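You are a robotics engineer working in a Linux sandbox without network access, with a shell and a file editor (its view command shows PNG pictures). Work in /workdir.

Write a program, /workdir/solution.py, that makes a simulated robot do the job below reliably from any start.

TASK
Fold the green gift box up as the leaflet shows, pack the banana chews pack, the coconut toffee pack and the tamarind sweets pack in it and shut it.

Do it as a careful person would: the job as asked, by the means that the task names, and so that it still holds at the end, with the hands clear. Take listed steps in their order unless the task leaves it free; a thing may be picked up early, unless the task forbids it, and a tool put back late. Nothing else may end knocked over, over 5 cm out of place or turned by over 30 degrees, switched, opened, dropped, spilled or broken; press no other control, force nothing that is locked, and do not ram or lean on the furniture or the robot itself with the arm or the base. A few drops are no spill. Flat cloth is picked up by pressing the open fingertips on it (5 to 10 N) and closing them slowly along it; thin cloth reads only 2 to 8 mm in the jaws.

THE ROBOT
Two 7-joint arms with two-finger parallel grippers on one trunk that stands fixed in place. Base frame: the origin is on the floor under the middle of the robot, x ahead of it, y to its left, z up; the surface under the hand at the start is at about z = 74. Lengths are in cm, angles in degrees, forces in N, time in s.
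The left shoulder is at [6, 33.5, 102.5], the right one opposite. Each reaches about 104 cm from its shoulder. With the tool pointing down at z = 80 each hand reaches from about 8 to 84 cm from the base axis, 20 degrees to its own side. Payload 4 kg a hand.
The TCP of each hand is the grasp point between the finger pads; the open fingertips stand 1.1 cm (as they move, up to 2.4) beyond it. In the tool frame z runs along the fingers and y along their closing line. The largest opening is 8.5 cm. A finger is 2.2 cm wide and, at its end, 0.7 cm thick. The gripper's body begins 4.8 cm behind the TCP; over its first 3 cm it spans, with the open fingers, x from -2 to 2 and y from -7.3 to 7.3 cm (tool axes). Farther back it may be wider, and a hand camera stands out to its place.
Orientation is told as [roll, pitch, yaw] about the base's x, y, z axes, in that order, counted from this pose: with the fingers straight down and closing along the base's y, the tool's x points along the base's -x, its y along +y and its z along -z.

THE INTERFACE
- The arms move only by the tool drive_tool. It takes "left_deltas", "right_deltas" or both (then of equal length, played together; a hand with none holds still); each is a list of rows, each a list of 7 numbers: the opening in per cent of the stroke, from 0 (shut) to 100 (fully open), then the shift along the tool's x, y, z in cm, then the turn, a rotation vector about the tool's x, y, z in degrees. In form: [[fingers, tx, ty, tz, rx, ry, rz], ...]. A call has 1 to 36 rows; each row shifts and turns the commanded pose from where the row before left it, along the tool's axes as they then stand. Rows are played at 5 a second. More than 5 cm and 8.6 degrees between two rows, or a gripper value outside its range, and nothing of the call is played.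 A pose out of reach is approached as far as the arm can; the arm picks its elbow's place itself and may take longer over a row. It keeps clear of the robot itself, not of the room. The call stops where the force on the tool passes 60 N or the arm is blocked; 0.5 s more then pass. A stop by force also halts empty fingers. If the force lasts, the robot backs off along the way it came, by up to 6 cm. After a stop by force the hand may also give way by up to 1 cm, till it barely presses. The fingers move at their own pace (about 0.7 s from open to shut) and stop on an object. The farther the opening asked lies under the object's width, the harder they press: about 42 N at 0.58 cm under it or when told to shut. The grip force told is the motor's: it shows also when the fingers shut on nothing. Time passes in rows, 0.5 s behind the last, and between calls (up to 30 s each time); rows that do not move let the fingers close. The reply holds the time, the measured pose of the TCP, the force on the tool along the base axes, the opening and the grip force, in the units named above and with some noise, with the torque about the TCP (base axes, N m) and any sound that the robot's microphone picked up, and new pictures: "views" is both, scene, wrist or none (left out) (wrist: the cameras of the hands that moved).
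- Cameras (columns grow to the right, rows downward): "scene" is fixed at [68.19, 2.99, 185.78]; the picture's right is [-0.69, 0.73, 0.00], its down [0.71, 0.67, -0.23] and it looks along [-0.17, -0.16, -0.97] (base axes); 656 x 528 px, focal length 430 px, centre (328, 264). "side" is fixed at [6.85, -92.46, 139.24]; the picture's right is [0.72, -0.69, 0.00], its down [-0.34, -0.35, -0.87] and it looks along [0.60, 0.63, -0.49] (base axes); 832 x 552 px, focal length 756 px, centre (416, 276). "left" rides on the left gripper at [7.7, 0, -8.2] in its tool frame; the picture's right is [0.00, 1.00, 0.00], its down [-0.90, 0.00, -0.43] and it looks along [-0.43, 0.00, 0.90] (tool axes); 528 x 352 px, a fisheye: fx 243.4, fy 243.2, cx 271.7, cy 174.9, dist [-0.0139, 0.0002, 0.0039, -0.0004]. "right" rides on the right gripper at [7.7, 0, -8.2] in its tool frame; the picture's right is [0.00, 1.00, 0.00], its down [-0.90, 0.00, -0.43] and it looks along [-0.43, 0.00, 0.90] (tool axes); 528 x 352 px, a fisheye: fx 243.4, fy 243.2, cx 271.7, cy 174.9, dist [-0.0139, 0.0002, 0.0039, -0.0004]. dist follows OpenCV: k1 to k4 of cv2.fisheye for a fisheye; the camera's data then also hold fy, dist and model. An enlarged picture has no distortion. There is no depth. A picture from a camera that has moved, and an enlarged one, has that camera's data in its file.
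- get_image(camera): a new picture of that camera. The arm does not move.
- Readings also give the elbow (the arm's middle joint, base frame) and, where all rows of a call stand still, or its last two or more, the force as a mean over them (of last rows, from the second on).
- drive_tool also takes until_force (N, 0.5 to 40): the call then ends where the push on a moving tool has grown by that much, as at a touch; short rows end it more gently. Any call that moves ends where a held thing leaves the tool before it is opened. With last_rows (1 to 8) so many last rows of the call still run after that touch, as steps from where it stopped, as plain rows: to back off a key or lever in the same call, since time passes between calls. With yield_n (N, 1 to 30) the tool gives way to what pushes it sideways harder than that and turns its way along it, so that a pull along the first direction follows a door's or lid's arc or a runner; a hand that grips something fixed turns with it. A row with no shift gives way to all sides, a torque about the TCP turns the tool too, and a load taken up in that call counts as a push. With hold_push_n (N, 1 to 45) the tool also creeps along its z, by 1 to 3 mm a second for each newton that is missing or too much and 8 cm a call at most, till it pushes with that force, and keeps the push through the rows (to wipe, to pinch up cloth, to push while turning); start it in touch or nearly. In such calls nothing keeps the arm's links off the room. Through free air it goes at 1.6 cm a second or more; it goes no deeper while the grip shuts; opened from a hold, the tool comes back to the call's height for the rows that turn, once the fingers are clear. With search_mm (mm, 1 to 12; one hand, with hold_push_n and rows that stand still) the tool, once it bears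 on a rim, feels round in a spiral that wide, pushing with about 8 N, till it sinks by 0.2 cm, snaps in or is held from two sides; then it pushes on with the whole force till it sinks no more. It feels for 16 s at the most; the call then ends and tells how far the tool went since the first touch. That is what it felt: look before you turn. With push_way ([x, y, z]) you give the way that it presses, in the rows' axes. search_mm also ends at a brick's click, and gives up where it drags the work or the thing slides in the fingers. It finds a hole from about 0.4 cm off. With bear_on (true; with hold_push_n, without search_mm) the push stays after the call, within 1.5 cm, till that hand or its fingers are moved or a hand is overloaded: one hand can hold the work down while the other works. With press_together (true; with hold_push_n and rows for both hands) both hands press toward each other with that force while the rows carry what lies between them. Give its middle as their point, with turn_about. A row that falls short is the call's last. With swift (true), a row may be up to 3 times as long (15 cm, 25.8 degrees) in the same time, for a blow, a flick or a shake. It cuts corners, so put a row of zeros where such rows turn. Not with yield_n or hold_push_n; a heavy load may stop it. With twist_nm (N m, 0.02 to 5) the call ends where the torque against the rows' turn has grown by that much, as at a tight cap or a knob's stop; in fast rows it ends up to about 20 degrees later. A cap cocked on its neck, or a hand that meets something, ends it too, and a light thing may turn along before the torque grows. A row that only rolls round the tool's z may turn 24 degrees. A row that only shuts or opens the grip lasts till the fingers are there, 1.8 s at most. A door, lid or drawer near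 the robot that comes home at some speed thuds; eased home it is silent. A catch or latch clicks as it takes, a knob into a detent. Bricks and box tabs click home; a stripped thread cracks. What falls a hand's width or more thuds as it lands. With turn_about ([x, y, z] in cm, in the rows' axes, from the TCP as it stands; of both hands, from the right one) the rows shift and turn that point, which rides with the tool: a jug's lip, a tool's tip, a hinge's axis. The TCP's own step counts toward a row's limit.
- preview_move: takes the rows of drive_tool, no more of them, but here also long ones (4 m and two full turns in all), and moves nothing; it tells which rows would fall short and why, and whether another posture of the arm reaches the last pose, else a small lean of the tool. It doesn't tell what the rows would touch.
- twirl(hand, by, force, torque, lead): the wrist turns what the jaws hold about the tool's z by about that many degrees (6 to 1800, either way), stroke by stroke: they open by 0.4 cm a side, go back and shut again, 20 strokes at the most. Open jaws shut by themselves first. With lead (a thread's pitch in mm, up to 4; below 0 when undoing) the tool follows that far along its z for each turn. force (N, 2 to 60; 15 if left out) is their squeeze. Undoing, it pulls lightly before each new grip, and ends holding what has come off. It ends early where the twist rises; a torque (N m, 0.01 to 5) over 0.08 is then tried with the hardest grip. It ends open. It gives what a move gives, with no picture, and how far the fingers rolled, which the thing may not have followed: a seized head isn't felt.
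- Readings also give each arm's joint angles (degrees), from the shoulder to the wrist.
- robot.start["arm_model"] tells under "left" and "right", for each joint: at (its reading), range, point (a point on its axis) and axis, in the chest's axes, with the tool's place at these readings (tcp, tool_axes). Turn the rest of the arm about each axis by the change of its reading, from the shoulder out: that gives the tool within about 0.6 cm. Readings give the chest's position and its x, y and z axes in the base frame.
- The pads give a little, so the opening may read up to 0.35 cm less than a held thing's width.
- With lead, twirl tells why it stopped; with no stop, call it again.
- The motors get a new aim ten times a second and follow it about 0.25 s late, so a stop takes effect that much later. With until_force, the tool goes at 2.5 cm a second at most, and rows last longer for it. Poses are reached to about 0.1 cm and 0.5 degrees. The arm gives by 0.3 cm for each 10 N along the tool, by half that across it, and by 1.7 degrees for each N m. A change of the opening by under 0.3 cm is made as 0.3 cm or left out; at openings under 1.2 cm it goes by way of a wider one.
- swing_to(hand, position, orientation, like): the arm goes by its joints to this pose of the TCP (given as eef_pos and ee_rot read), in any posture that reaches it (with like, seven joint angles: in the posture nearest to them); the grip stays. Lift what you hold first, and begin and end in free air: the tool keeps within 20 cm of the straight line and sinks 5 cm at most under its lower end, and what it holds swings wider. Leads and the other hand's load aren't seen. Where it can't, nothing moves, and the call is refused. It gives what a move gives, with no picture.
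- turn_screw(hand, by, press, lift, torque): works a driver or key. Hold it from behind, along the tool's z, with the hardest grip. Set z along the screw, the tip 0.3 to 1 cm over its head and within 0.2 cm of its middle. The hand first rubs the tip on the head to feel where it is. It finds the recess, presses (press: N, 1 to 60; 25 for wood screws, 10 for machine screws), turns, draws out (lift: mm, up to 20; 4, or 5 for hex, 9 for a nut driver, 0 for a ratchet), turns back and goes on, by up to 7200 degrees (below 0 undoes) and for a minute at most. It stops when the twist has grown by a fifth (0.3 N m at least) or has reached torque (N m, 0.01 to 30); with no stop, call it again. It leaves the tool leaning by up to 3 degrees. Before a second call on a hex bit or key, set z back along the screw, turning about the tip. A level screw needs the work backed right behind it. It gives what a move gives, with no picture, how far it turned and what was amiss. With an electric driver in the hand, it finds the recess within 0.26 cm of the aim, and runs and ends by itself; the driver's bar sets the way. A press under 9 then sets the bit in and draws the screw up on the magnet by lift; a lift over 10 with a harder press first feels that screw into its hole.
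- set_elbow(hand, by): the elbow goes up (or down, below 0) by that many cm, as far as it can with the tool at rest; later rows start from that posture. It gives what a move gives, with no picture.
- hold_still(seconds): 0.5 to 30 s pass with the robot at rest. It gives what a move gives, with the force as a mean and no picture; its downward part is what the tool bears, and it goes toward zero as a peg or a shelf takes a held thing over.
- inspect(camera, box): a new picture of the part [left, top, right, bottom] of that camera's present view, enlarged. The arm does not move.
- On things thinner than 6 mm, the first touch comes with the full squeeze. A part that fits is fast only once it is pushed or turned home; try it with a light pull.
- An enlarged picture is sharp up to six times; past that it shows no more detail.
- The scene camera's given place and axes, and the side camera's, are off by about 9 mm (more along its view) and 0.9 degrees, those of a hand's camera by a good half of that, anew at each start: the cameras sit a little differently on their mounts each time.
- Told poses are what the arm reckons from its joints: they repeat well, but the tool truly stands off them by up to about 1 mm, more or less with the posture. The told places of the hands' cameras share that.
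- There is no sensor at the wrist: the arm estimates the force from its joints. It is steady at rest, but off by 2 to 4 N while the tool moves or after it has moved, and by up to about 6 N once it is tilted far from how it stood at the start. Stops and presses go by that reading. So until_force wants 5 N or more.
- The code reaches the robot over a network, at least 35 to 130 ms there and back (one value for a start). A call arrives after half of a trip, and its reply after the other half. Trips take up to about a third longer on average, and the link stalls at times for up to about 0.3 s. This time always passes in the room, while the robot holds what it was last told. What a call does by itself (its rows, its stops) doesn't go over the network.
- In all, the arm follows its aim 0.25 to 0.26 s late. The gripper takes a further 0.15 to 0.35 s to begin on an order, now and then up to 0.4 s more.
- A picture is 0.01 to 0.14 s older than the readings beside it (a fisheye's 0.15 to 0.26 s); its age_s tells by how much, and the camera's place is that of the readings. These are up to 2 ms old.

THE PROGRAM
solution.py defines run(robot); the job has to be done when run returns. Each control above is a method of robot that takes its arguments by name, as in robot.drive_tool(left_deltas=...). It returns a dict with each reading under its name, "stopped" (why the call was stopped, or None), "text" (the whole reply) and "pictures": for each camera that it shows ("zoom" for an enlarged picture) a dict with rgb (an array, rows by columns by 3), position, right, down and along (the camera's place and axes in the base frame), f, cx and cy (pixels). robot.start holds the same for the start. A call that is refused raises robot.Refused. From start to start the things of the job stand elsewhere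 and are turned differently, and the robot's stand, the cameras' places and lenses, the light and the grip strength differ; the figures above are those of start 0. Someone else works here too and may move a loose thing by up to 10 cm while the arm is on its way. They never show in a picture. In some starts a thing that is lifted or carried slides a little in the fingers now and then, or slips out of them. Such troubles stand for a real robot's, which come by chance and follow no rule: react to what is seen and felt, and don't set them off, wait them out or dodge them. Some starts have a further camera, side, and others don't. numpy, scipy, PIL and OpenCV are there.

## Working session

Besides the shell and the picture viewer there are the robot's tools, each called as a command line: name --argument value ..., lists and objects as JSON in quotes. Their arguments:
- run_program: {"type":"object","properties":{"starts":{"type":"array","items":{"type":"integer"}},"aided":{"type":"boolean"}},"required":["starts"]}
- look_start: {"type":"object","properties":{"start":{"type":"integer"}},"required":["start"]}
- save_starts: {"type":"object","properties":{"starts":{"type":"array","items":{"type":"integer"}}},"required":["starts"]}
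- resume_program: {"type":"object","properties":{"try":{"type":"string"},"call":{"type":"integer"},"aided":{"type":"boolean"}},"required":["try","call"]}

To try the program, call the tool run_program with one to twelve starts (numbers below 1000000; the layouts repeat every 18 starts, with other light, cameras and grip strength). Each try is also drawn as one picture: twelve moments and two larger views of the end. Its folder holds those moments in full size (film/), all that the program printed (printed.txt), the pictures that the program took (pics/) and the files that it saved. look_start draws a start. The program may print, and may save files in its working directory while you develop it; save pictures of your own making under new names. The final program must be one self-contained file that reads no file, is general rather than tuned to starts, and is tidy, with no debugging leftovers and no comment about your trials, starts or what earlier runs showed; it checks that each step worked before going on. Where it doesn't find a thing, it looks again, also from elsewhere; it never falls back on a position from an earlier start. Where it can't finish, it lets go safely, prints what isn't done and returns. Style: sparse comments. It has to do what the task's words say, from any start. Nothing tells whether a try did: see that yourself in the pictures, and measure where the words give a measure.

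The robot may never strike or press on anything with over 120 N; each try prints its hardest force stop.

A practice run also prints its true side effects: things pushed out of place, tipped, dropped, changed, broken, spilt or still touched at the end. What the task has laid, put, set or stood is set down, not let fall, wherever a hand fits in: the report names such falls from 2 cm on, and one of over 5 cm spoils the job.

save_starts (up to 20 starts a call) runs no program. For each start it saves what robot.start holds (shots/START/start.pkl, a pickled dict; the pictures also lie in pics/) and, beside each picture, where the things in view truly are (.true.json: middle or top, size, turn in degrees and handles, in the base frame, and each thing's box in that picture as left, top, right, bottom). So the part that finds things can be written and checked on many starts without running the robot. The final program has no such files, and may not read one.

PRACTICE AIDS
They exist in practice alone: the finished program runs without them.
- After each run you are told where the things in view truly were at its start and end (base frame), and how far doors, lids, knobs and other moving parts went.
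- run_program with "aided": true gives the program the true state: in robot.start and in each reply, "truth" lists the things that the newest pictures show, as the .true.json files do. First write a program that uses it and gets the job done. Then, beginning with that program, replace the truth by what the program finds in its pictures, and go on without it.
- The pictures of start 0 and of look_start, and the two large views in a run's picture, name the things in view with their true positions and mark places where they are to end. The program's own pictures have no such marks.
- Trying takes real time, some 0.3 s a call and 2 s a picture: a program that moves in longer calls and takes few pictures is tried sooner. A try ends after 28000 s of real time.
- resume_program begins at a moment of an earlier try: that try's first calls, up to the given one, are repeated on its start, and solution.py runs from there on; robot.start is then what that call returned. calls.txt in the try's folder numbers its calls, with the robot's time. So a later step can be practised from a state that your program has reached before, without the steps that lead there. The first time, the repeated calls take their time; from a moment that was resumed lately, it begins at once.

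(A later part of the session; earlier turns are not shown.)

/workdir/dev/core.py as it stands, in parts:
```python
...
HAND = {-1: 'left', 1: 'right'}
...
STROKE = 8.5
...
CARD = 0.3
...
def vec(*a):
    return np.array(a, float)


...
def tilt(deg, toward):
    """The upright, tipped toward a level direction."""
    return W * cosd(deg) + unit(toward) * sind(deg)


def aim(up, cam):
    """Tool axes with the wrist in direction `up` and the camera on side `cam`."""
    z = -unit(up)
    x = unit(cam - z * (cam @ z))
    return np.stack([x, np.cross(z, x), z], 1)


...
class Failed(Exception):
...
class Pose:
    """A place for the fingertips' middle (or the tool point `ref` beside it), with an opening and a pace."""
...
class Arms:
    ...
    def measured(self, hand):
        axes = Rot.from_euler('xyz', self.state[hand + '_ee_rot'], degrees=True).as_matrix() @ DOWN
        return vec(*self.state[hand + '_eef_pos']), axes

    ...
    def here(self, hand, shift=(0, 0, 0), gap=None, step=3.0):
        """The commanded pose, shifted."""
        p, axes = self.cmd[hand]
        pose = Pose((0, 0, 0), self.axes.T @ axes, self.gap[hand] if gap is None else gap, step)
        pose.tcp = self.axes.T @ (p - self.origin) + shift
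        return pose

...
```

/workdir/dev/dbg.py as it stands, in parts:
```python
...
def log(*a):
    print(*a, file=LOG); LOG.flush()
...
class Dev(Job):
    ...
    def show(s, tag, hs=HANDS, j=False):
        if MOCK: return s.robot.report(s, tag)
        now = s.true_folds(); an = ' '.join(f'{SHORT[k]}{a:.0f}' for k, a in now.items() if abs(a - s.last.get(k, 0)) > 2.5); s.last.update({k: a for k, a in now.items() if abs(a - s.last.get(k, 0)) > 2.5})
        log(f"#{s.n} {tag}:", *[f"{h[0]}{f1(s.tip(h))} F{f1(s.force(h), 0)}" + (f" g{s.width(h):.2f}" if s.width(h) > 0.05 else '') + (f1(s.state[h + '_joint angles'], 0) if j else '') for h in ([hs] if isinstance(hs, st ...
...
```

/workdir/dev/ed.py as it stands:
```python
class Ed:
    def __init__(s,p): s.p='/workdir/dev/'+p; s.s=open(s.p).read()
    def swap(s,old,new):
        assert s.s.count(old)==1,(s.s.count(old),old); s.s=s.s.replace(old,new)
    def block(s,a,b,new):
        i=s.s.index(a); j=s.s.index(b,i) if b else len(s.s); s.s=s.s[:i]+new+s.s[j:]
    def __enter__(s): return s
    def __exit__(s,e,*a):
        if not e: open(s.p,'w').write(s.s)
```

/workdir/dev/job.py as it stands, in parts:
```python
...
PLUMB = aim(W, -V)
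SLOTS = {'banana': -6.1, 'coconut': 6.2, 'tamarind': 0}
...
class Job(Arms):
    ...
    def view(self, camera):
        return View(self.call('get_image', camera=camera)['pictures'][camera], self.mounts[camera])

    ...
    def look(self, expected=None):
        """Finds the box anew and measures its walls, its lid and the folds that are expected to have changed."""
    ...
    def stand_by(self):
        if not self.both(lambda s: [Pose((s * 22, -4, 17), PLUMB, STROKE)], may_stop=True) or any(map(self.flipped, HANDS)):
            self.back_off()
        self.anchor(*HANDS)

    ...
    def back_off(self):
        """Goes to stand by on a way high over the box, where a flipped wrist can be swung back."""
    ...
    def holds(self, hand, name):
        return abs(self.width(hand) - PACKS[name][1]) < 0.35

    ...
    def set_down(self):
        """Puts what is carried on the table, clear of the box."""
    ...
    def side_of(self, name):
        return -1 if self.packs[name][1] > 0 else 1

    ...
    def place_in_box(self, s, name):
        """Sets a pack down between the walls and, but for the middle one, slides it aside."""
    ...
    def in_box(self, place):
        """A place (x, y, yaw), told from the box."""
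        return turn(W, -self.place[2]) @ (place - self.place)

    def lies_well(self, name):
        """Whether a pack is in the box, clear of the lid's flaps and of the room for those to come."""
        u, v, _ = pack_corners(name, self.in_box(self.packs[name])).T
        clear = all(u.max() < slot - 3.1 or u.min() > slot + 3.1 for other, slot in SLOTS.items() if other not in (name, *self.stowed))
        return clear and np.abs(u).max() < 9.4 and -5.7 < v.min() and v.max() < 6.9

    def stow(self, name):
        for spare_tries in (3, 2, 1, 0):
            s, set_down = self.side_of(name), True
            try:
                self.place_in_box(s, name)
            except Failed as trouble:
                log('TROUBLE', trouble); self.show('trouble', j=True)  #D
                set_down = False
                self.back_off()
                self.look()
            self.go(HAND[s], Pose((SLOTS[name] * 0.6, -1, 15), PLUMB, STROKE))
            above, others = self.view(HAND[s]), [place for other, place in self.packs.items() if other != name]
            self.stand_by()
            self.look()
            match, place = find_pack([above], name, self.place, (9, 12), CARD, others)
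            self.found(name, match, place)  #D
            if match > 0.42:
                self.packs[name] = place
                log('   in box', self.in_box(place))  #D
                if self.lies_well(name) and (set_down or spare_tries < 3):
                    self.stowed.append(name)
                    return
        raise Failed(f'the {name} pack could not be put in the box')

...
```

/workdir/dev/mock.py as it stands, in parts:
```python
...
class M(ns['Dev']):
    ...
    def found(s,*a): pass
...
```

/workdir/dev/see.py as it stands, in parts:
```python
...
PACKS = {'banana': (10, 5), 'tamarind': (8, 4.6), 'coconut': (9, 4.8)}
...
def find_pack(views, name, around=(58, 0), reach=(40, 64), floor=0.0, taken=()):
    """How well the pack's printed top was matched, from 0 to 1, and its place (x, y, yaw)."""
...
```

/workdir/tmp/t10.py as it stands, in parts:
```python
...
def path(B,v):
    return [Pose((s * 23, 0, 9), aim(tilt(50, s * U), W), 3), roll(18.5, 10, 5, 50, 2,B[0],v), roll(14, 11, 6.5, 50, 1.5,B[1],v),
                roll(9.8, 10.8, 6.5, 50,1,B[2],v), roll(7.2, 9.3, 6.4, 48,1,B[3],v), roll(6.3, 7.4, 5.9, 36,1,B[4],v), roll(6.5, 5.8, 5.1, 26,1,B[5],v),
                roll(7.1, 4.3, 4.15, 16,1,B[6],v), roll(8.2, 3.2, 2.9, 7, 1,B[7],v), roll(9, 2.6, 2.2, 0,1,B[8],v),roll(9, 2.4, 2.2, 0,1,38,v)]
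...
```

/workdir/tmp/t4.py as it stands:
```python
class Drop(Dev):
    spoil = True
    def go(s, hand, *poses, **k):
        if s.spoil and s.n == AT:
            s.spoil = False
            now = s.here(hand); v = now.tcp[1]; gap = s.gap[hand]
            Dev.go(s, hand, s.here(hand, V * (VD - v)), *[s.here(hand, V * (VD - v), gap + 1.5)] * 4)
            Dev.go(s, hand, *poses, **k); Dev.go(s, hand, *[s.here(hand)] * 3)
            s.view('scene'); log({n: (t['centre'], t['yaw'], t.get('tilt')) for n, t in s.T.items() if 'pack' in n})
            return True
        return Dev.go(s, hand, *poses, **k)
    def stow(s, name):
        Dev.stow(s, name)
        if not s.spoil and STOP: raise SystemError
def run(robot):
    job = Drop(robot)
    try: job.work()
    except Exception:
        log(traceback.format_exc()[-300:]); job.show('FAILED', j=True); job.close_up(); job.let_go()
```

resume_program --try "053_start103" --call 275 --aided true

```text
start 103: the program ran to its end; ended at 1038 s after 145 calls; force stops 0; side effects: banana chews pack was let fall 4 cm into its place; picture: runs/063_start103/film.png
truly, at the start (base frame, cm): green gift box middle [59.4, 6.3, 74.1], turned -167.0 degrees; banana chews pack middle [48.5, 34.7, 75.1], turned 81.0 degrees; green gift box inside top [59.5, 5.9, 74.3], turned -167.0 degrees; coconut toffee pack middle [63.2, 29.0, 75.1], turned -90.0 degrees; tamarind sweets pack middle [42.9, -30.5, 75.1], turned -167.0 degrees; green gift box right back ear middle [48.5, -6.3, 74.1], turned to 0.0 degrees (shut 90.0, open 0.0); green gift box front wall middle [57.2, 15.9, 74.1], turned to 0.0 degrees (shut 90.0, open 0.0); green gift box right lid wing middle [52.1, -15.7, 74.1], turned to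 0.0 degrees (shut 90.0, open 0.0); green gift box right wall top middle [42.2, 2.3, 74.1], turned to 0.0 degrees (shut 90.0, open 0.0); green gift box right outer wall middle [45.7, 3.1, 74.1], turned to 0.0 degrees (shut 90.0, open 0.0); green gift box right inner wall middle [38.7, 1.5, 74.1], turned to 0.0 degrees (shut 90.0, open 0.0); green gift box right front ear middle [44.0, 12.8, 74.1], turned to -0.0 degrees (shut 90.0, open 0.0); green gift box left front ear middle [70.3, 18.9, 74.1], turned to -0.0 degrees (shut 90.0, open 0.0); green gift box back wall middle [61.7, -3.3, 74.1], turned to -0.0 degrees (shut 90.0, open 0.0); green gift box lid middle [63.9, -12.8, 74.1], turned to 0.0 degrees (shut 90.0, open 0.0); green gift box tuck flap middle [66.0, -22.0, 74.1], turned to -0.0 degrees (shut 90.0, open 0.0)
truly, at the end (base frame, cm): green gift box middle [54.0, 11.6, 74.1], turned -90.0 degrees; banana chews pack middle [50.5, 15.2, 78.8], turned 0.0 degrees; green gift box inside top [54.4, 11.6, 74.3], turned -90.0 degrees; coconut toffee pack middle [67.5, 38.0, 75.1], turned 0.0 degrees; tamarind sweets pack middle [42.9, -30.5, 75.1], turned -167.0 degrees; green gift box left lid wing middle [61.9, 21.1, 87.6], turned to 92.3 degrees (shut 90.0, open 0.0); green gift box right lid wing middle [61.7, 2.0, 87.6], turned to 94.3 degrees (shut 90.0, open 0.0); green gift box tuck flap middle [64.8, 11.5, 94.0], turned to 76.6 degrees (shut 90.0, open 0.0); green gift box left wall top middle [54.1, 22.1, 80.6], turned to 92.2 degrees (shut 90.0, open 0.0); green gift box right wall top middle [53.9, 1.1, 80.7], turned to 83.8 degrees (shut 90.0, open 0.0); green gift box left outer wall middle [54.1, 22.4, 77.4], turned to 89.6 degrees (shut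 90.0, open 0.0); green gift box right outer wall middle [53.9, 0.7, 77.4], turned to 89.6 degrees (shut 90.0, open 0.0); green gift box left inner wall middle [54.1, 21.7, 77.4], turned to 87.1 degrees (shut 90.0, open 0.0); green gift box right inner wall middle [53.9, 1.4, 77.5], turned to 95.6 degrees (shut 90.0, open 0.0); green gift box lid middle [63.8, 11.5, 86.3], turned to -27.8 degrees (shut 90.0, open 0.0); green gift box right back ear middle [57.6, 1.0, 77.3], turned to 89.6 degrees (shut 90.0, open 0.0)
truly, parts that move: green gift box right back ear turns from 90 (shut) to 0 (open) degrees: 0 at the start, 0 to 90 on the way, 89.6 at the end; green gift box front wall turns from 90 (shut) to 0 (open) degrees: 0 at the start, 0 to 90.4 on the way, 90.3 at the end; green gift box right lid wing turns from 90 (shut) to 0 (open) degrees: 0 at the start, -0.5 to 159.8 on the way, 94.3 at the end; green gift box right wall top turns from 90 (shut) to 0 (open) degrees: 0 at the start, 0 to 86.9 on the way, 83.8 at the end; green gift box right outer wall turns from 90 (shut) to 0 (open) degrees: 0 at the start, 0 to 90.5 on the way, 89.6 at the end; green gift box right inner wall turns from 90 (shut) to 0 (open) degrees: 0 at the start, 0 to 134.9 on the way, 95.6 at the end; green gift box right front ear turns from 90 (shut) to 0 (open) degrees: -0 at the start, -0 to 90 on the way, 89.6 at the end; green gift box left front ear turns from 90 (shut) to 0 (open) degrees: -0 at the start, -0 to -0 on the way, -0 at the end
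```

```bash
cd /workdir; cat runs/063*/log.txt | cut -c1-260
```

```text
resumed 275 734.9 735.1
{'banana chews pack': ([50.5, 15.2, 78.8], 0.0, 50), 'coconut toffee pack': ([67.5, 38.0, 75.1], 0.0, 0), 'tamarind sweets pack': ([42.9, -30.5, 75.1], -167.0, 0)}
TROUBLE the banana pack slipped out
#279 trouble: l[-3.6 0.4 8.9] F[1 0 -1] g4.56[-4 48 -44 86 36 61 132] r[22.1 -4.0 17.0] F[-0 -1 2] g8.48[8 36 -31 87 19 64 137] box[-0.1 -0.2 -0.0] RW94 BW89 LW92
#289 LOOK t784 [54.1 11.4 -90.5] q0.98 box[-0.2 -0.1 0.2] LID-28
#295 LOOK t790 [54.1 11.5 -90.4] q0.98 box[-0.1 -0.1 0.1] LID-28/-28
#295 banana 0.00  
#297 banana 0.00  
#299 banana 0.50 [65.9 -50.4 -1.0] err[15.4 -65.6 -1.0]
#301 banana 0.00  
#303 banana 0.50 [65.9 -50.4 0.0] err[15.4 -65.6 0.0]
#305 banana 0.00  
#307 banana 0.50 [65.5 -50.4 -1.0] err[15.0 -65.6 -1.0]
#309 banana 0.00  
#311 banana 0.50 [66.0 -50.4 0.0] err[15.5 -65.6 0.0]
#313 banana 0.00  
#315 banana 0.50 [65.9 -50.4 -1.0] err[15.4 -65.6 -1.0]
#317 banana 0.00  
#319 banana 0.51 [65.9 -50.4 -1.0] err[15.4 -65.6 -1.0]
TROUBLE the banana pack was not found
#319 trouble: l[-0.1 -0.1 13.0] F[1 -3 -1] g8.51[-55 45 -61 99 43 64 162] r[2.4 -58.3 17.0] F[-2 -0 3] g8.48[8 35 -31 87 19 63 137] box[-0.1 -0.1 0.1] 
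#329 LOOK t869 [54.1 11.5 -90.4] q0.98 box[-0.1 -0.1 0.1] LID-28
#335 LOOK t874 [54.1 11.5 -90.4] q0.98 box[-0.1 -0.1 0.1] LID-28
#335 banana 0.00  
#337 banana 0.00  
#339 banana 0.50 [65.9 -50.4 0.0] err[15.4 -65.6 0.0]
#341 banana 0.00  
#343 banana 0.49 [65.2 -50.4 -1.0] err[14.7 -65.6 -1.0]
#345 banana 0.00  
#347 banana 0.51 [65.9 -50.4 -1.0] err[15.4 -65.6 -1.0]
#349 banana 0.00  
#351 banana 0.50 [65.9 -50.4 -1.0] err[15.4 -65.6 -1.0]
#353 banana 0.00  
#355 banana 0.50 [66.0 -50.4 -1.0] err[15.5 -65.6 -1.0]
#357 banana 0.00  
#359 banana 0.49 [65.9 -50.4 -1.0] err[15.4 -65.6 -1.0]
TROUBLE the banana pack was not found
#359 trouble: l[-0.0 0.1 13.0] F[-1 -2 -2] g8.51[-56 46 -63 98 45 66 160] r[2.4 -58.3 17.0] F[-1 2 2] g8.48[8 35 -30 87 18 63 137] box[-0.1 -0.1 0.1] 
#369 LOOK t950 [54.1 11.5 -90.4] q0.98 box[-0.1 -0.1 0.1] LID-28
#375 LOOK t955 [54.1 11.5 -90.4] q0.97 box[-0.1 -0.1 0.1] LID-28/-28
#375 banana 0.00  
#377 banana 0.00  
#379 banana 0.49 [65.9 -50.4 -1.0] err[15.4 -65.6 -1.0]
#381 banana 0.00  
#383 banana 0.50 [65.4 -50.4 -1.0] err[14.9 -65.6 -1.0]
#385 banana 0.00  
#387 banana 0.50 [65.7 -50.4 -1.0] err[15.2 -65.6 -1.0]
#389 banana 0.00  
#391 banana 0.50 [65.9 -50.4 -1.0] err[15.4 -65.6 -1.0]
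#393 banana 0.00  
#395 banana 0.50 [65.8 -50.4 -1.0] err[15.3 -65.6 -1.0]
#397 banana 0.00  
#399 banana 0.50 [66.0 -50.4 -1.0] err[15.5 -65.6 -1.0]
TROUBLE the banana pack was not found
#399 trouble: l[-0.1 -0.0 12.9] F[1 -1 -1] g8.51[-56 46 -62 99 44 64 160] r[2.4 -58.3 17.0] F[-0 0 2] g8.48[8 35 -31 87 20 63 136] box[-0.1 -0.1 0.1] 
#409 LOOK t1023 [54.1 11.4 -90.4] q0.98 box[-0.2 -0.1 0.1] LID-28
#415 LOOK t1028 [54.1 11.5 -90.5] q0.98 box[-0.1 -0.1 0.2] LID-28/-28
#415 banana 0.00  
n work
    self.stow(name)
    ~~~~~~~~~^^^^^^
  File "solution.py", line 1348, in stow
    Dev.stow(s, name)
    ~~~~~~~~^^^^^^^^^
  File "solution.py", line 870, in stow
    raise Failed(f'the {name} pack could not be put in the box')
<run_path>.Failed: the banana pack could not be put in the box

#415 FAILED: l[-22.0 -4.0 17.1] F[3 0 -2] g8.51[-40 42 -66 97 41 69 144] r[22.1 -4.0 17.0] F[-1 -1 3] g8.48[8 35 -30 87 19 63 136] box[-0.1 -0.1 0.2] 
```

```bash
cd /workdir; diff <(cat dev/job.py) tmp/job_new.py && echo "job.py has new raise_side"; ls runs | tail -3; ls runs/063*/pics | head -40 | tr '\n' ' '; cat tmp/rp.py
```

```text
job.py has new raise_side
061_start103
062_start103
063_start103
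325_scene.json 325_scene.png 333_zoom.json 333_zoom.png 334_left.json 334_left.png 335_right.json 335_right.png 337_left.json 337_left.png 339_zoom.json 339_zoom.png 340_left.json 340_left.png 341_right.json 341_right.png 343_left.json 343_left.png 344_scene.json 344_scene.png 345_right.json 345_right.png 347_left.json 347_left.png 348_scene.json 348_scene.png 349_right.json 349_right.png 351_left.json 351_left.png 352_scene.json 352_scene.png 353_right.json 353_right.png 355_left.json 355_left.png 356_scene.json 356_scene.png 357_right.json 357_right.png import pickle, cv2, numpy as np
def replies(run):
    f=open(f'/workdir/runs/{run}/replies.pkl','rb'); out=[]
    while 1:
        try: out.append(pickle.load(f))
        except EOFError: return out
def pic(o):
    k,c=next(iter(o['pictures'].items())); return k,dict(c,rgb=cv2.imdecode(c['rgb'],1))
def looks(run):
    f=open(f'/workdir/runs/{run}/looks.pkl','rb'); out=[]
    while 1:
        try: out.append(pickle.load(f))
        except EOFError: return out
def mont(ims,w=528,nc=3,path='/workdir/tmp/m.png'):
    h=int(w*0.7); L=[]
    for t,i in ims:
        s=min(w/i.shape[1],h/i.shape[0]); i=cv2.resize(i[...,::-1],None,fx=s,fy=s,interpolation=cv2.INTER_AREA)
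        o=np.zeros((h,w,3),np.uint8); o[:i.shape[0],:i.shape[1]]=i[:h,:w]; cv2.putText(o,t,(4,14),0,0.5,(0,255,255)); L.append(o)
    nc=min(nc,len(L))
    while len(L)%nc: L.append(np.zeros_like(L[0]))
    cv2.imwrite(path,np.vstack([np.hstack(L[i:i+nc]) for i in range(0,len(L),nc)]))
if __name__=='__main__':
    import sys; ims=[]
    for a in sys.argv[1:]:
        run,ns=a.split(':'); R=replies(run)
        for n in ns.split(','): k,c=pic(R[int(n)][1]); ims.append((f'{run} {n} {k}',c['rgb']))
    mont(ims)
```

```bash
cd /workdir; python3 tmp/rp.py 063_start103:287,288,291,293,294,295
```

```text
(no output)
```

View /workdir/tmp/m.png

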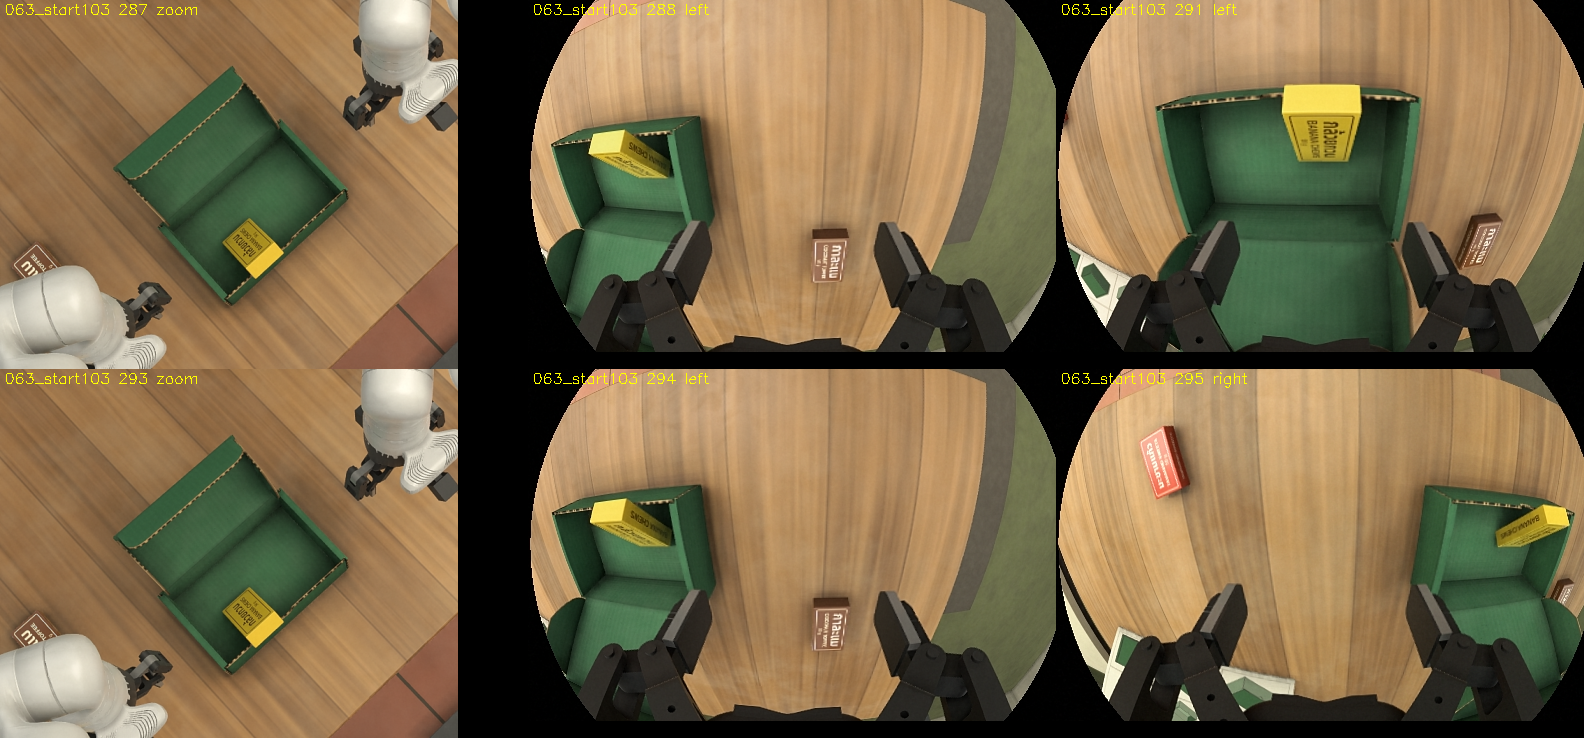

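```bash
cd /workdir; python3 - <<'EOF'
import sys; sys.path.insert(0,'dev')
from ed import Ed
with Ed('job.py') as e:
    e.block("    def stow(self, name):", "    # The flat blank", '''    def take_off_wall(self, s, name, u):
        """Feels for a fallen pack that leans on the front wall, inside or outside, and lays it flat on the table."""
        hand, width = HAND[s], PACKS[name][1]
        for away in (V, -V):
            pose = lambda w, step: Pose(vec(u, -6.65, w) + away * 2.3, aim(tilt(15, away), -V), width + 2, step)
            self.go(hand, pose(13, 3))
            self.go(hand, pose(4, 1.5), until_force=10, may_stop=True)
            self.go(hand, *[self.here(hand, gap=width - 0.5)] * 4, self.here(hand, W * 9, width - 0.5))
            self.show('felt', hand, 1)  #D
            if self.holds(hand, name):
                self.carrier = s
                self.go(hand, Pose(vec(s * 20, -2, 13) - away * 2, aim(tilt(30, -away), -V), width - 0.5))
                self.packs[name] = vec(*self.measured(hand)[0][:2], self.place[2] + 90)
                self.set_down()
                self.show('laid', hand, 1)  #D
                self.go(hand, self.here(hand, W * 9))
                break
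        self.stand_by()

    def stow(self, name):
        for spare_tries in (3, 2, 1, 0):
            s, lost_at = self.side_of(name), None
            try:
                self.place_in_box(s, name)
            except Failed as trouble:
                log('TROUBLE', trouble); self.show('trouble', j=True)  #D
                lost_at = self.in_box(self.measured(HAND[s])[0])[0]
                self.back_off()
                self.look()
            self.go(HAND[s], Pose((SLOTS[name] * 0.6, -1, 15), PLUMB, STROKE))
            above, others = self.view(HAND[s]), [place for other, place in self.packs.items() if other != name]
            self.stand_by()
            self.look()
            match, place = find_pack([above], name, self.place, (9, 12), CARD, others)
            self.found(name, match, place)  #D
            if match > 0.42:
                self.packs[name] = place
                log('   in box', self.in_box(place))  #D
                if self.lies_well(name) and (lost_at is None or spare_tries < 3):
                    self.stowed.append(name)
                    return
            elif lost_at is not None and abs(lost_at) < 5:
                self.take_off_wall(s, name, lost_at)
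        raise Failed(f'the {name} pack could not be put in the box')

''')
EOF
dev/mk "RESUME = ('053_start103', 275); AT = 275; VD = -4.5; STOP = True
$(cat tmp/t4.py)"
```

```text
(no output)
```

resume_program --try "053_start103" --call 275 --aided true

```text
start 103: the program ran to its end; ended at 855 s after 56 calls; force stops 0; side effects: none; picture: runs/064_start103/film.png
truly, at the start (base frame, cm): green gift box middle [59.4, 6.3, 74.1], turned -167.0 degrees; banana chews pack middle [48.5, 34.7, 75.1], turned 81.0 degrees; green gift box inside top [59.5, 5.9, 74.3], turned -167.0 degrees; coconut toffee pack middle [63.2, 29.0, 75.1], turned -90.0 degrees; tamarind sweets pack middle [42.9, -30.5, 75.1], turned -167.0 degrees; green gift box right back ear middle [48.5, -6.3, 74.1], turned to 0.0 degrees (shut 90.0, open 0.0); green gift box front wall middle [57.2, 15.9, 74.1], turned to 0.0 degrees (shut 90.0, open 0.0); green gift box right lid wing middle [52.1, -15.7, 74.1], turned to 0.0 degrees (shut 90.0, open 0.0); green gift box right wall top middle [42.2, 2.3, 74.1], turned to 0.0 degrees (shut 90.0, open 0.0); green gift box right outer wall middle [45.7, 3.1, 74.1], turned to 0.0 degrees (shut 90.0, open 0.0); green gift box right inner wall middle [38.7, 1.5, 74.1], turned to 0.0 degrees (shut 90.0, open 0.0); green gift box right front ear middle [44.0, 12.8, 74.1], turned to -0.0 degrees (shut 90.0, open 0.0); green gift box left front ear middle [70.3, 18.9, 74.1], turned to -0.0 degrees (shut 90.0, open 0.0); green gift box back wall middle [61.7, -3.3, 74.1], turned to -0.0 degrees (shut 90.0, open 0.0); green gift box lid middle [63.9, -12.8, 74.1], turned to 0.0 degrees (shut 90.0, open 0.0); green gift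 box tuck flap middle [66.0, -22.0, 74.1], turned to -0.0 degrees (shut 90.0, open 0.0)
truly, at the end (base frame, cm): green gift box middle [54.0, 11.6, 74.1], turned -90.0 degrees; banana chews pack middle [54.8, 17.5, 75.4], turned 0.0 degrees; green gift box inside top [54.4, 11.6, 74.3], turned -90.0 degrees; coconut toffee pack middle [67.5, 38.0, 75.1], turned 0.0 degrees; tamarind sweets pack middle [42.9, -30.5, 75.1], turned -167.0 degrees; green gift box right lid wing middle [61.7, 2.0, 87.6], turned to 94.3 degrees (shut 90.0, open 0.0); green gift box left lid wing middle [61.8, 21.1, 87.6], turned to 92.3 degrees (shut 90.0, open 0.0); green gift box right wall top middle [53.9, 1.1, 80.7], turned to 83.8 degrees (shut 90.0, open 0.0); green gift box tuck flap middle [64.7, 11.5, 94.0], turned to 76.6 degrees (shut 90.0, open 0.0); green gift box left wall top middle [54.1, 22.1, 80.6], turned to 92.2 degrees (shut 90.0, open 0.0); green gift box right outer wall middle [53.9, 0.7, 77.4], turned to 89.6 degrees (shut 90.0, open 0.0); green gift box left outer wall middle [54.1, 22.4, 77.4], turned to 89.6 degrees (shut 90.0, open 0.0); green gift box right inner wall middle [53.9, 1.4, 77.5], turned to 95.6 degrees (shut 90.0, open 0.0); green gift box left inner wall middle [54.0, 21.7, 77.4], turned to 87.2 degrees (shut 90.0, open 0.0); green gift box right back ear middle [57.6, 1.0, 77.3], turned to 89.6 degrees (shut 90.0, open 0.0); green gift box lid middle [63.8, 11.5, 86.4], turned to -27.7 degrees (shut 90.0, open 0.0)
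truly, parts that move: green gift box right back ear turns from 90 (shut) to 0 (open) degrees: 0 at the start, 0 to 89.6 on the way, 89.6 at the end; green gift box front wall turns from 90 (shut) to 0 (open) degrees: 0 at the start, 0 to 90.3 on the way, 90.3 at the end; green gift box right lid wing turns from 90 (shut) to 0 (open) degrees: 0 at the start, 0 to 94.3 on the way, 94.3 at the end; green gift box right wall top turns from 90 (shut) to 0 (open) degrees: 0 at the start, 0 to 83.8 on the way, 83.8 at the end; green gift box right outer wall turns from 90 (shut) to 0 (open) degrees: 0 at the start, 0 to 89.6 on the way, 89.6 at the end; green gift box right inner wall turns from 90 (shut) to 0 (open) degrees: 0 at the start, 0 to 95.6 on the way, 95.6 at the end; green gift box right front ear turns from 90 (shut) to 0 (open) degrees: -0 at the start, -0 to 89.6 on the way, 89.6 at the end; green gift box left front ear turns from 90 (shut) to 0 (open) degrees: -0 at the start, -0 to 89.6 on the way, 89.6 at the end
```

```bash
cd /workdir; d=$(ls -d runs/* | tail -1); echo $d; cat $d/log.txt | cut -c1-260
```

```text
runs/064_start103
resumed 275 734.9 735.1
{'banana chews pack': ([50.5, 15.2, 78.8], 0.0, 50), 'coconut toffee pack': ([67.5, 38.0, 75.1], 0.0, 0), 'tamarind sweets pack': ([42.9, -30.5, 75.1], -167.0, 0)}
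TROUBLE the banana pack slipped out
#279 trouble: l[-3.5 0.4 9.0] F[1 -0 -1] g4.56[-4 48 -44 86 36 61 132] r[22.1 -4.0 17.0] F[-0 -1 3] g8.48[8 36 -31 87 19 64 137] box[-0.1 -0.2 -0.0] RW94 BW89 LW92
#289 LOOK t785 [54.1 11.5 -90.4] q0.98 box[-0.1 -0.1 0.1] LID-28
#295 LOOK t790 [54.1 11.5 -90.4] q0.98 box[-0.1 -0.1 0.0] LID-28/-28
#295 banana 0.00  
#298 felt: l[-3.6 -4.5 12.5] F[2 -1 -3] g4.99[-4 50 -45 77 25 79 139] box[-0.1 -0.1 0.1] 
#301 laid: l[-20.0 -4.3 3.5] F[2 1 -2] g7.04[-25 42 -38 137 135 34 48] box[-0.1 -0.1 0.1] 
#305 banana 0.73 [49.7 31.4 -1.0] err[-0.1 -0.2 -1.0]
#308 gripped: l[0.0 -0.0 0.9] F[-1 -2 -2] g5.04 box[-0.1 -0.1 0.1] 
#313 LOOK t826 [54.1 11.5 -90.4] q0.98 box[-0.1 -0.1 0.1] LID-28
#316 banana 0.60 [54.3 15.0 1.0] err[-0.3 -0.2 0.0]
#317 down: l[-3.5 0.6 1.2] F[2 1 -3] g5.04 box[-0.1 -0.1 0.0] 
#326 LOOK t845 [54.0 11.5 -90.3] q0.98 box[-0.1 -0.0 -0.0] LID-28/-28
#326 banana 0.69 [54.8 17.3 -1.0] err[-0.0 -0.2 -1.0]
   in box [-5.8  0.7 89.3]
solution.py", line 1373, in run
    try: job.work()
         ~~~~~~~~^^
  File "solution.py", line 1273, in work
    self.stow(name)
    ~~~~~~~~~^^^^^^
  File "solution.py", line 1370, in stow
    if not s.spoil and STOP: raise SystemError
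                             ^^^^^^^^^^^^^^^^^
SystemError

#326 FAILED: l[-22.0 -4.1 17.0] F[1 -0 -0] g8.51[-44 51 -80 97 52 77 134] r[22.0 -4.0 17.0] F[-0 0 3] g8.48[8 35 -30 87 19 63 137] box[-0.1 -0.0 -0.0] 
```

```bash
cd /workdir; dev/mk "RESUME = ('053_start103', 275); AT = 275; VD = -8.5; STOP = True
$(cat tmp/t4.py)"
```

```text
(no output)
```

resume_program --try "053_start103" --call 275 --aided true

```text
start 103: the program ran to its end; ended at 859 s after 59 calls; force stops 0; side effects: none; picture: runs/065_start103/film.png
truly, at the start (base frame, cm): green gift box middle [59.4, 6.3, 74.1], turned -167.0 degrees; banana chews pack middle [48.5, 34.7, 75.1], turned 81.0 degrees; green gift box inside top [59.5, 5.9, 74.3], turned -167.0 degrees; coconut toffee pack middle [63.2, 29.0, 75.1], turned -90.0 degrees; tamarind sweets pack middle [42.9, -30.5, 75.1], turned -167.0 degrees; green gift box right back ear middle [48.5, -6.3, 74.1], turned to 0.0 degrees (shut 90.0, open 0.0); green gift box front wall middle [57.2, 15.9, 74.1], turned to 0.0 degrees (shut 90.0, open 0.0); green gift box right lid wing middle [52.1, -15.7, 74.1], turned to 0.0 degrees (shut 90.0, open 0.0); green gift box right wall top middle [42.2, 2.3, 74.1], turned to 0.0 degrees (shut 90.0, open 0.0); green gift box right outer wall middle [45.7, 3.1, 74.1], turned to 0.0 degrees (shut 90.0, open 0.0); green gift box right inner wall middle [38.7, 1.5, 74.1], turned to 0.0 degrees (shut 90.0, open 0.0); green gift box right front ear middle [44.0, 12.8, 74.1], turned to -0.0 degrees (shut 90.0, open 0.0); green gift box left front ear middle [70.3, 18.9, 74.1], turned to -0.0 degrees (shut 90.0, open 0.0); green gift box back wall middle [61.7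, -3.3, 74.1], turned to -0.0 degrees (shut 90.0, open 0.0); green gift box lid middle [63.9, -12.8, 74.1], turned to 0.0 degrees (shut 90.0, open 0.0); green gift box tuck flap middle [66.0, -22.0, 74.1], turned to -0.0 degrees (shut 90.0, open 0.0)
truly, at the end (base frame, cm): green gift box middle [54.0, 11.6, 74.1], turned -91.0 degrees; banana chews pack middle [54.8, 17.6, 75.4], turned 0.0 degrees; green gift box inside top [54.4, 11.6, 74.3], turned -91.0 degrees; coconut toffee pack middle [67.5, 38.0, 75.1], turned 0.0 degrees; tamarind sweets pack middle [42.9, -30.5, 75.1], turned -167.0 degrees; green gift box left lid wing middle [61.9, 21.1, 87.6], turned to 92.3 degrees (shut 90.0, open 0.0); green gift box right lid wing middle [61.7, 2.0, 87.6], turned to 94.3 degrees (shut 90.0, open 0.0); green gift box tuck flap middle [64.8, 11.5, 94.0], turned to 76.6 degrees (shut 90.0, open 0.0); green gift box right wall top middle [53.9, 1.1, 80.7], turned to 83.8 degrees (shut 90.0, open 0.0); green gift box left wall top middle [54.1, 22.1, 80.6], turned to 92.2 degrees (shut 90.0, open 0.0); green gift box left outer wall middle [54.2, 22.4, 77.4], turned to 89.6 degrees (shut 90.0, open 0.0); green gift box right outer wall middle [53.9, 0.7, 77.4], turned to 89.6 degrees (shut 90.0, open 0.0); green gift box right inner wall middle [53.9, 1.5, 77.5], turned to 95.6 degrees (shut 90.0, open 0.0); green gift box left inner wall middle [54.1, 21.7, 77.4], turned to 87.2 degrees (shut 90.0, open 0.0); green gift box right back ear middle [57.6, 1.0, 77.3], turned to 89.6 degrees (shut 90.0, open 0.0); green gift box lid middle [63.9, 11.5, 86.4], turned to -27.8 degrees (shut 90.0, open 0.0)
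truly, parts that move: green gift box right back ear turns from 90 (shut) to 0 (open) degrees: 0 at the start, 0 to 89.6 on the way, 89.6 at the end; green gift box front wall turns from 90 (shut) to 0 (open) degrees: 0 at the start, 0 to 90.4 on the way, 90.4 at the end; green gift box right lid wing turns from 90 (shut) to 0 (open) degrees: 0 at the start, 0 to 94.3 on the way, 94.3 at the end; green gift box right wall top turns from 90 (shut) to 0 (open) degrees: 0 at the start, 0 to 83.8 on the way, 83.8 at the end; green gift box right outer wall turns from 90 (shut) to 0 (open) degrees: 0 at the start, 0 to 89.6 on the way, 89.6 at the end; green gift box right inner wall turns from 90 (shut) to 0 (open) degrees: 0 at the start, 0 to 95.6 on the way, 95.6 at the end; green gift box right front ear turns from 90 (shut) to 0 (open) degrees: -0 at the start, -0 to 89.6 on the way, 89.6 at the end; green gift box left front ear turns from 90 (shut) to 0 (open) degrees: -0 at the start, -0 to 89.6 on the way, 89.6 at the end
```

```bash
cd /workdir; d=$(ls -d runs/* | tail -1); echo $d; grep -vE "LOOK|^ +(File|self|~|try|if not|\^)|^$" $d/log.txt | cut -c1-200; dev/mk "RESUME = ('053_start103', 275); AT = 275; VD = -2.4; STOP = True
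$(cat tmp/t4.py)"
```

```text
runs/065_start103
resumed 275 734.9 735.1
{'banana chews pack': ([45.2, 15.1, 78.9], -1.0, 62), 'coconut toffee pack': ([67.5, 38.0, 75.1], 0.0, 0), 'tamarind sweets pack': ([42.9, -30.5, 75.1], -167.0, 0)}
TROUBLE the banana pack slipped out
#279 trouble: l[-3.6 0.4 9.0] F[1 0 -1] g4.51[-4 48 -44 86 36 61 132] r[22.1 -4.0 17.0] F[-1 -3 3] g8.48[8 36 -31 87 19 64 136] box[-0.1 -0.2 -0.4] RW94 BW89 LW92
#295 banana 0.40 [44.4 14.7 0.0] err[-0.8 -0.4 1.0]
#298 felt: l[-3.6 -4.4 12.5] F[2 1 -1] g4.56[-4 50 -45 77 25 79 139] box[-0.1 -0.1 -0.3] 
#301 felt: l[-3.6 -8.8 12.5] F[3 1 -2] g4.99[2 25 -37 117 41 37 113] box[-0.1 -0.1 -0.4] 
#304 laid: l[-20.1 0.4 3.5] F[1 -1 0] g7.04[-13 69 -40 55 30 95 160] box[-0.1 -0.1 -0.5] 
#308 banana 0.73 [55.6 31.4 -1.0] err[-0.0 -0.2 -1.0]
#311 gripped: l[-0.0 -0.0 0.9] F[1 -1 2] g4.99 box[-0.1 -0.1 -0.5] 
#319 banana 0.65 [54.4 15.0 0.0] err[-0.2 -0.1 0.0]
   #320>> stopped in row 9 (left hand): the force on the tool changed by as much as was asked; the commanded pose now lies on the row's line, as far along as the tool got
#320 down: l[-3.4 0.5 1.2] F[3 0 1] g4.99 box[-0.1 -0.1 -0.2] 
#329 banana 0.70 [54.6 17.4 -1.0] err[-0.2 -0.2 -1.0]
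   in box [-5.9  0.4 89.5]
solution.py", line 1373, in run
SystemError
#329 FAILED: l[-22.1 -4.0 17.1] F[3 1 -1] g8.51[-33 35 -50 97 30 62 154] r[22.0 -4.0 17.0] F[-1 -1 1] g8.48[8 35 -31 87 19 63 137] box[-0.1 -0.1 -0.4] 
```

resume_program --try "053_start103" --call 275 --aided true

```text
start 103: the program ran to its end; ended at 827 s after 43 calls; force stops 0; side effects: none; picture: runs/066_start103/film.png
truly, at the start (base frame, cm): green gift box middle [59.4, 6.3, 74.1], turned -167.0 degrees; banana chews pack middle [48.5, 34.7, 75.1], turned 81.0 degrees; green gift box inside top [59.5, 5.9, 74.3], turned -167.0 degrees; coconut toffee pack middle [63.2, 29.0, 75.1], turned -90.0 degrees; tamarind sweets pack middle [42.9, -30.5, 75.1], turned -167.0 degrees; green gift box right back ear middle [48.5, -6.3, 74.1], turned to 0.0 degrees (shut 90.0, open 0.0); green gift box front wall middle [57.2, 15.9, 74.1], turned to 0.0 degrees (shut 90.0, open 0.0); green gift box right lid wing middle [52.1, -15.7, 74.1], turned to 0.0 degrees (shut 90.0, open 0.0); green gift box right wall top middle [42.2, 2.3, 74.1], turned to 0.0 degrees (shut 90.0, open 0.0); green gift box right outer wall middle [45.7, 3.1, 74.1], turned to 0.0 degrees (shut 90.0, open 0.0); green gift box right inner wall middle [38.7, 1.5, 74.1], turned to 0.0 degrees (shut 90.0, open 0.0); green gift box right front ear middle [44.0, 12.8, 74.1], turned to -0.0 degrees (shut 90.0, open 0.0); green gift box left front ear middle [70.3, 18.9, 74.1], turned to -0.0 degrees (shut 90.0, open 0.0); green gift box back wall middle [61.7, -3.3, 74.1], turned to -0.0 degrees (shut 90.0, open 0.0); green gift box lid middle [63.9, -12.8, 74.1], turned to 0.0 degrees (shut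 90.0, open 0.0); green gift box tuck flap middle [66.0, -22.0, 74.1], turned to -0.0 degrees (shut 90.0, open 0.0)
truly, at the end (base frame, cm): green gift box middle [53.9, 11.6, 74.1], turned -90.0 degrees; banana chews pack middle [54.4, 17.7, 75.4], turned 1.0 degrees; green gift box inside top [54.3, 11.6, 74.3], turned -90.0 degrees; coconut toffee pack middle [67.5, 38.0, 75.1], turned 0.0 degrees; tamarind sweets pack middle [42.9, -30.5, 75.1], turned -167.0 degrees; green gift box left lid wing middle [61.7, 21.1, 87.6], turned to 92.3 degrees (shut 90.0, open 0.0); green gift box right lid wing middle [61.6, 2.0, 87.6], turned to 94.3 degrees (shut 90.0, open 0.0); green gift box tuck flap middle [64.6, 11.5, 94.0], turned to 76.6 degrees (shut 90.0, open 0.0); green gift box left wall top middle [54.0, 22.1, 80.6], turned to 92.2 degrees (shut 90.0, open 0.0); green gift box right wall top middle [53.9, 1.0, 80.7], turned to 83.7 degrees (shut 90.0, open 0.0); green gift box left outer wall middle [54.0, 22.4, 77.4], turned to 89.6 degrees (shut 90.0, open 0.0); green gift box right outer wall middle [53.9, 0.7, 77.4], turned to 89.6 degrees (shut 90.0, open 0.0); green gift box right inner wall middle [53.9, 1.4, 77.5], turned to 95.6 degrees (shut 90.0, open 0.0); green gift box left inner wall middle [54.0, 21.7, 77.4], turned to 87.2 degrees (shut 90.0, open 0.0); green gift box right back ear middle [57.6, 1.0, 77.3], turned to 89.6 degrees (shut 90.0, open 0.0); green gift box lid middle [63.7, 11.5, 86.4], turned to -27.5 degrees (shut 90.0, open 0.0)
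truly, parts that move: green gift box right back ear turns from 90 (shut) to 0 (open) degrees: 0 at the start, 0 to 89.6 on the way, 89.6 at the end; green gift box front wall turns from 90 (shut) to 0 (open) degrees: 0 at the start, 0 to 90.3 on the way, 90.1 at the end; green gift box right lid wing turns from 90 (shut) to 0 (open) degrees: 0 at the start, 0 to 94.3 on the way, 94.3 at the end; green gift box right wall top turns from 90 (shut) to 0 (open) degrees: 0 at the start, 0 to 83.8 on the way, 83.7 at the end; green gift box right outer wall turns from 90 (shut) to 0 (open) degrees: 0 at the start, 0 to 89.6 on the way, 89.6 at the end; green gift box right inner wall turns from 90 (shut) to 0 (open) degrees: 0 at the start, 0 to 95.6 on the way, 95.6 at the end; green gift box right front ear turns from 90 (shut) to 0 (open) degrees: -0 at the start, -0 to 89.6 on the way, 89.6 at the end; green gift box left front ear turns from 90 (shut) to 0 (open) degrees: -0 at the start, -0 to 89.6 on the way, 89.6 at the end
```

```bash
cd /workdir; d=$(ls -d runs/* | tail -1); echo $d; grep -vE "LOOK|^ +(File|self|~|try|if not|\^)|^$" $d/log.txt | cut -c1-200
```

```text
runs/066_start103
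resumed 275 734.9 735.1
{'banana chews pack': ([52.7, 15.1, 75.4], 0.0, 0), 'coconut toffee pack': ([67.5, 38.0, 75.1], 0.0, 0), 'tamarind sweets pack': ([42.9, -30.5, 75.1], -167.0, 0)}
TROUBLE the banana pack slipped out
#279 trouble: l[-3.6 0.4 9.0] F[1 -0 -1] g4.56[-4 48 -44 86 36 61 132] r[22.0 -4.0 17.0] F[-1 -2 3] g8.48[8 36 -31 87 19 64 136] box[-0.1 -0.3 -0.0] RW94 BW89 LW92
#295 banana 0.61 [52.7 14.8 -1.0] err[0.0 -0.3 -1.0]
   in box [-3.3 -1.3 89.2]
#297 banana 0.71 [52.8 14.8 -1.0] err[0.1 -0.3 -1.0]
#300 gripped: l[0.0 0.1 1.0] F[1 -2 -2] g4.99 box[0.0 -0.1 -0.0] 
#303 banana 0.66 [54.2 14.9 -1.0] err[-0.0 -0.2 -1.0]
#304 down: l[-3.5 0.6 1.1] F[1 0 -2] g4.99 box[0.0 -0.1 -0.0] 
#313 banana 0.71 [54.4 17.5 1.0] err[0.0 -0.2 0.0]
   in box [-5.9  0.4 91.2]
solution.py", line 1373, in run
SystemError
#313 FAILED: l[-22.0 -4.0 17.1] F[3 -0 -1] g8.51[-33 34 -50 98 29 62 154] r[22.0 -4.0 17.0] F[-1 -0 1] g8.48[8 35 -31 87 19 63 137] box[-0.1 -0.1 0.1] 
```

```bash
cd /workdir; python3 - <<'EOF'
import sys; sys.path.insert(0,'dev')
from ed import Ed
with Ed('job.py') as e:
    e.swap("s, lost_at = self.side_of(name), None", "s, set_down = self.side_of(name), True")
    e.swap("""                lost_at = self.in_box(self.measured(HAND[s])[0])[0]
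                self.back_off()
                self.look()
""", """                set_down, u = False, self.in_box(self.measured(HAND[s])[0])[0]
                self.back_off()
                self.look()
                if abs(u) < 5:
                    self.take_off_wall(s, name, u)
""")
    e.swap("(lost_at is None or spare_tries < 3)", "(set_down or spare_tries < 3)")
    e.swap("""            elif lost_at is not None and abs(lost_at) < 5:
                self.take_off_wall(s, name, lost_at)
""", "")
EOF
dev/mk "RESUME = ('053_start103', 321); AT = 321; VD = -3.8; STOP = False
$(cat tmp/t4.py)"
```

```text
(no output)
```

resume_program --try "053_start103" --call 321 --aided true

```text
start 103: the program ran to its end; ended at 1127 s after 161 calls; force stops 0; side effects: tamarind sweets was dropped, not set down; tamarind sweets pack was let fall 8 cm into its place; picture: runs/067_start103/film.png
truly, at the start (base frame, cm): green gift box middle [59.4, 6.3, 74.1], turned -167.0 degrees; banana chews pack middle [48.5, 34.7, 75.1], turned 81.0 degrees; green gift box inside top [59.5, 5.9, 74.3], turned -167.0 degrees; coconut toffee pack middle [63.2, 29.0, 75.1], turned -90.0 degrees; tamarind sweets pack middle [42.9, -30.5, 75.1], turned -167.0 degrees; green gift box right back ear middle [48.5, -6.3, 74.1], turned to 0.0 degrees (shut 90.0, open 0.0); green gift box front wall middle [57.2, 15.9, 74.1], turned to 0.0 degrees (shut 90.0, open 0.0); green gift box right lid wing middle [52.1, -15.7, 74.1], turned to 0.0 degrees (shut 90.0, open 0.0); green gift box right wall top middle [42.2, 2.3, 74.1], turned to 0.0 degrees (shut 90.0, open 0.0); green gift box right outer wall middle [45.7, 3.1, 74.1], turned to 0.0 degrees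 (shut 90.0, open 0.0); green gift box right inner wall middle [38.7, 1.5, 74.1], turned to 0.0 degrees (shut 90.0, open 0.0); green gift box right front ear middle [44.0, 12.8, 74.1], turned to -0.0 degrees (shut 90.0, open 0.0); green gift box left front ear middle [70.3, 18.9, 74.1], turned to -0.0 degrees (shut 90.0, open 0.0); green gift box back wall middle [61.7, -3.3, 74.1], turned to -0.0 degrees (shut 90.0, open 0.0); green gift box lid middle [63.9, -12.8, 74.1], turned to 0.0 degrees (shut 90.0, open 0.0); green gift box tuck flap middle [66.0, -22.0, 74.1], turned to -0.0 degrees (shut 90.0, open 0.0)
truly, at the end (base frame, cm): green gift box middle [54.0, 11.6, 74.1], turned -90.0 degrees; banana chews pack middle [54.9, 17.5, 75.4], turned 1.0 degrees; green gift box inside top [54.4, 11.6, 74.3], turned -90.0 degrees; coconut toffee pack middle [54.5, 5.4, 75.4], turned -2.0 degrees; tamarind sweets pack middle [51.8, 12.1, 75.4], turned 179.0 degrees; green gift box left lid wing middle [61.8, 21.1, 87.6], turned to 92.3 degrees (shut 90.0, open 0.0); green gift box right lid wing middle [61.7, 2.0, 87.6], turned to 94.3 degrees (shut 90.0, open 0.0); green gift box tuck flap middle [64.7, 11.5, 94.0], turned to 76.6 degrees (shut 90.0, open 0.0); green gift box right wall top middle [53.9, 1.1, 80.7], turned to 83.7 degrees (shut 90.0, open 0.0); green gift box left wall top middle [54.1, 22.1, 80.6], turned to 92.1 degrees (shut 90.0, open 0.0); green gift box right outer wall middle [53.9, 0.7, 77.4], turned to 89.6 degrees (shut 90.0, open 0.0); green gift box left outer wall middle [54.1, 22.4, 77.4], turned to 89.6 degrees (shut 90.0, open 0.0); green gift box right inner wall middle [53.9, 1.4, 77.5], turned to 95.6 degrees (shut 90.0, open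 0.0); green gift box left inner wall middle [54.1, 21.7, 77.4], turned to 87.2 degrees (shut 90.0, open 0.0); green gift box right back ear middle [57.6, 1.0, 77.3], turned to 89.6 degrees (shut 90.0, open 0.0); green gift box lid middle [63.8, 11.5, 86.4], turned to -27.8 degrees (shut 90.0, open 0.0)
truly, parts that move: green gift box right back ear turns from 90 (shut) to 0 (open) degrees: 0 at the start, 0 to 89.6 on the way, 89.6 at the end; green gift box front wall turns from 90 (shut) to 0 (open) degrees: 0 at the start, 0 to 90.3 on the way, 90.3 at the end; green gift box right lid wing turns from 90 (shut) to 0 (open) degrees: 0 at the start, 0 to 94.3 on the way, 94.3 at the end; green gift box right wall top turns from 90 (shut) to 0 (open) degrees: 0 at the start, 0 to 83.8 on the way, 83.7 at the end; green gift box right outer wall turns from 90 (shut) to 0 (open) degrees: 0 at the start, 0 to 89.6 on the way, 89.6 at the end; green gift box right inner wall turns from 90 (shut) to 0 (open) degrees: 0 at the start, 0 to 95.6 on the way, 95.6 at the end; green gift box right front ear turns from 90 (shut) to 0 (open) degrees: -0 at the start, -0 to -0 on the way, -0 at the end; green gift box left front ear turns from 90 (shut) to 0 (open) degrees: -0 at the start, -0 to -0 on the way, -0 at the end
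```

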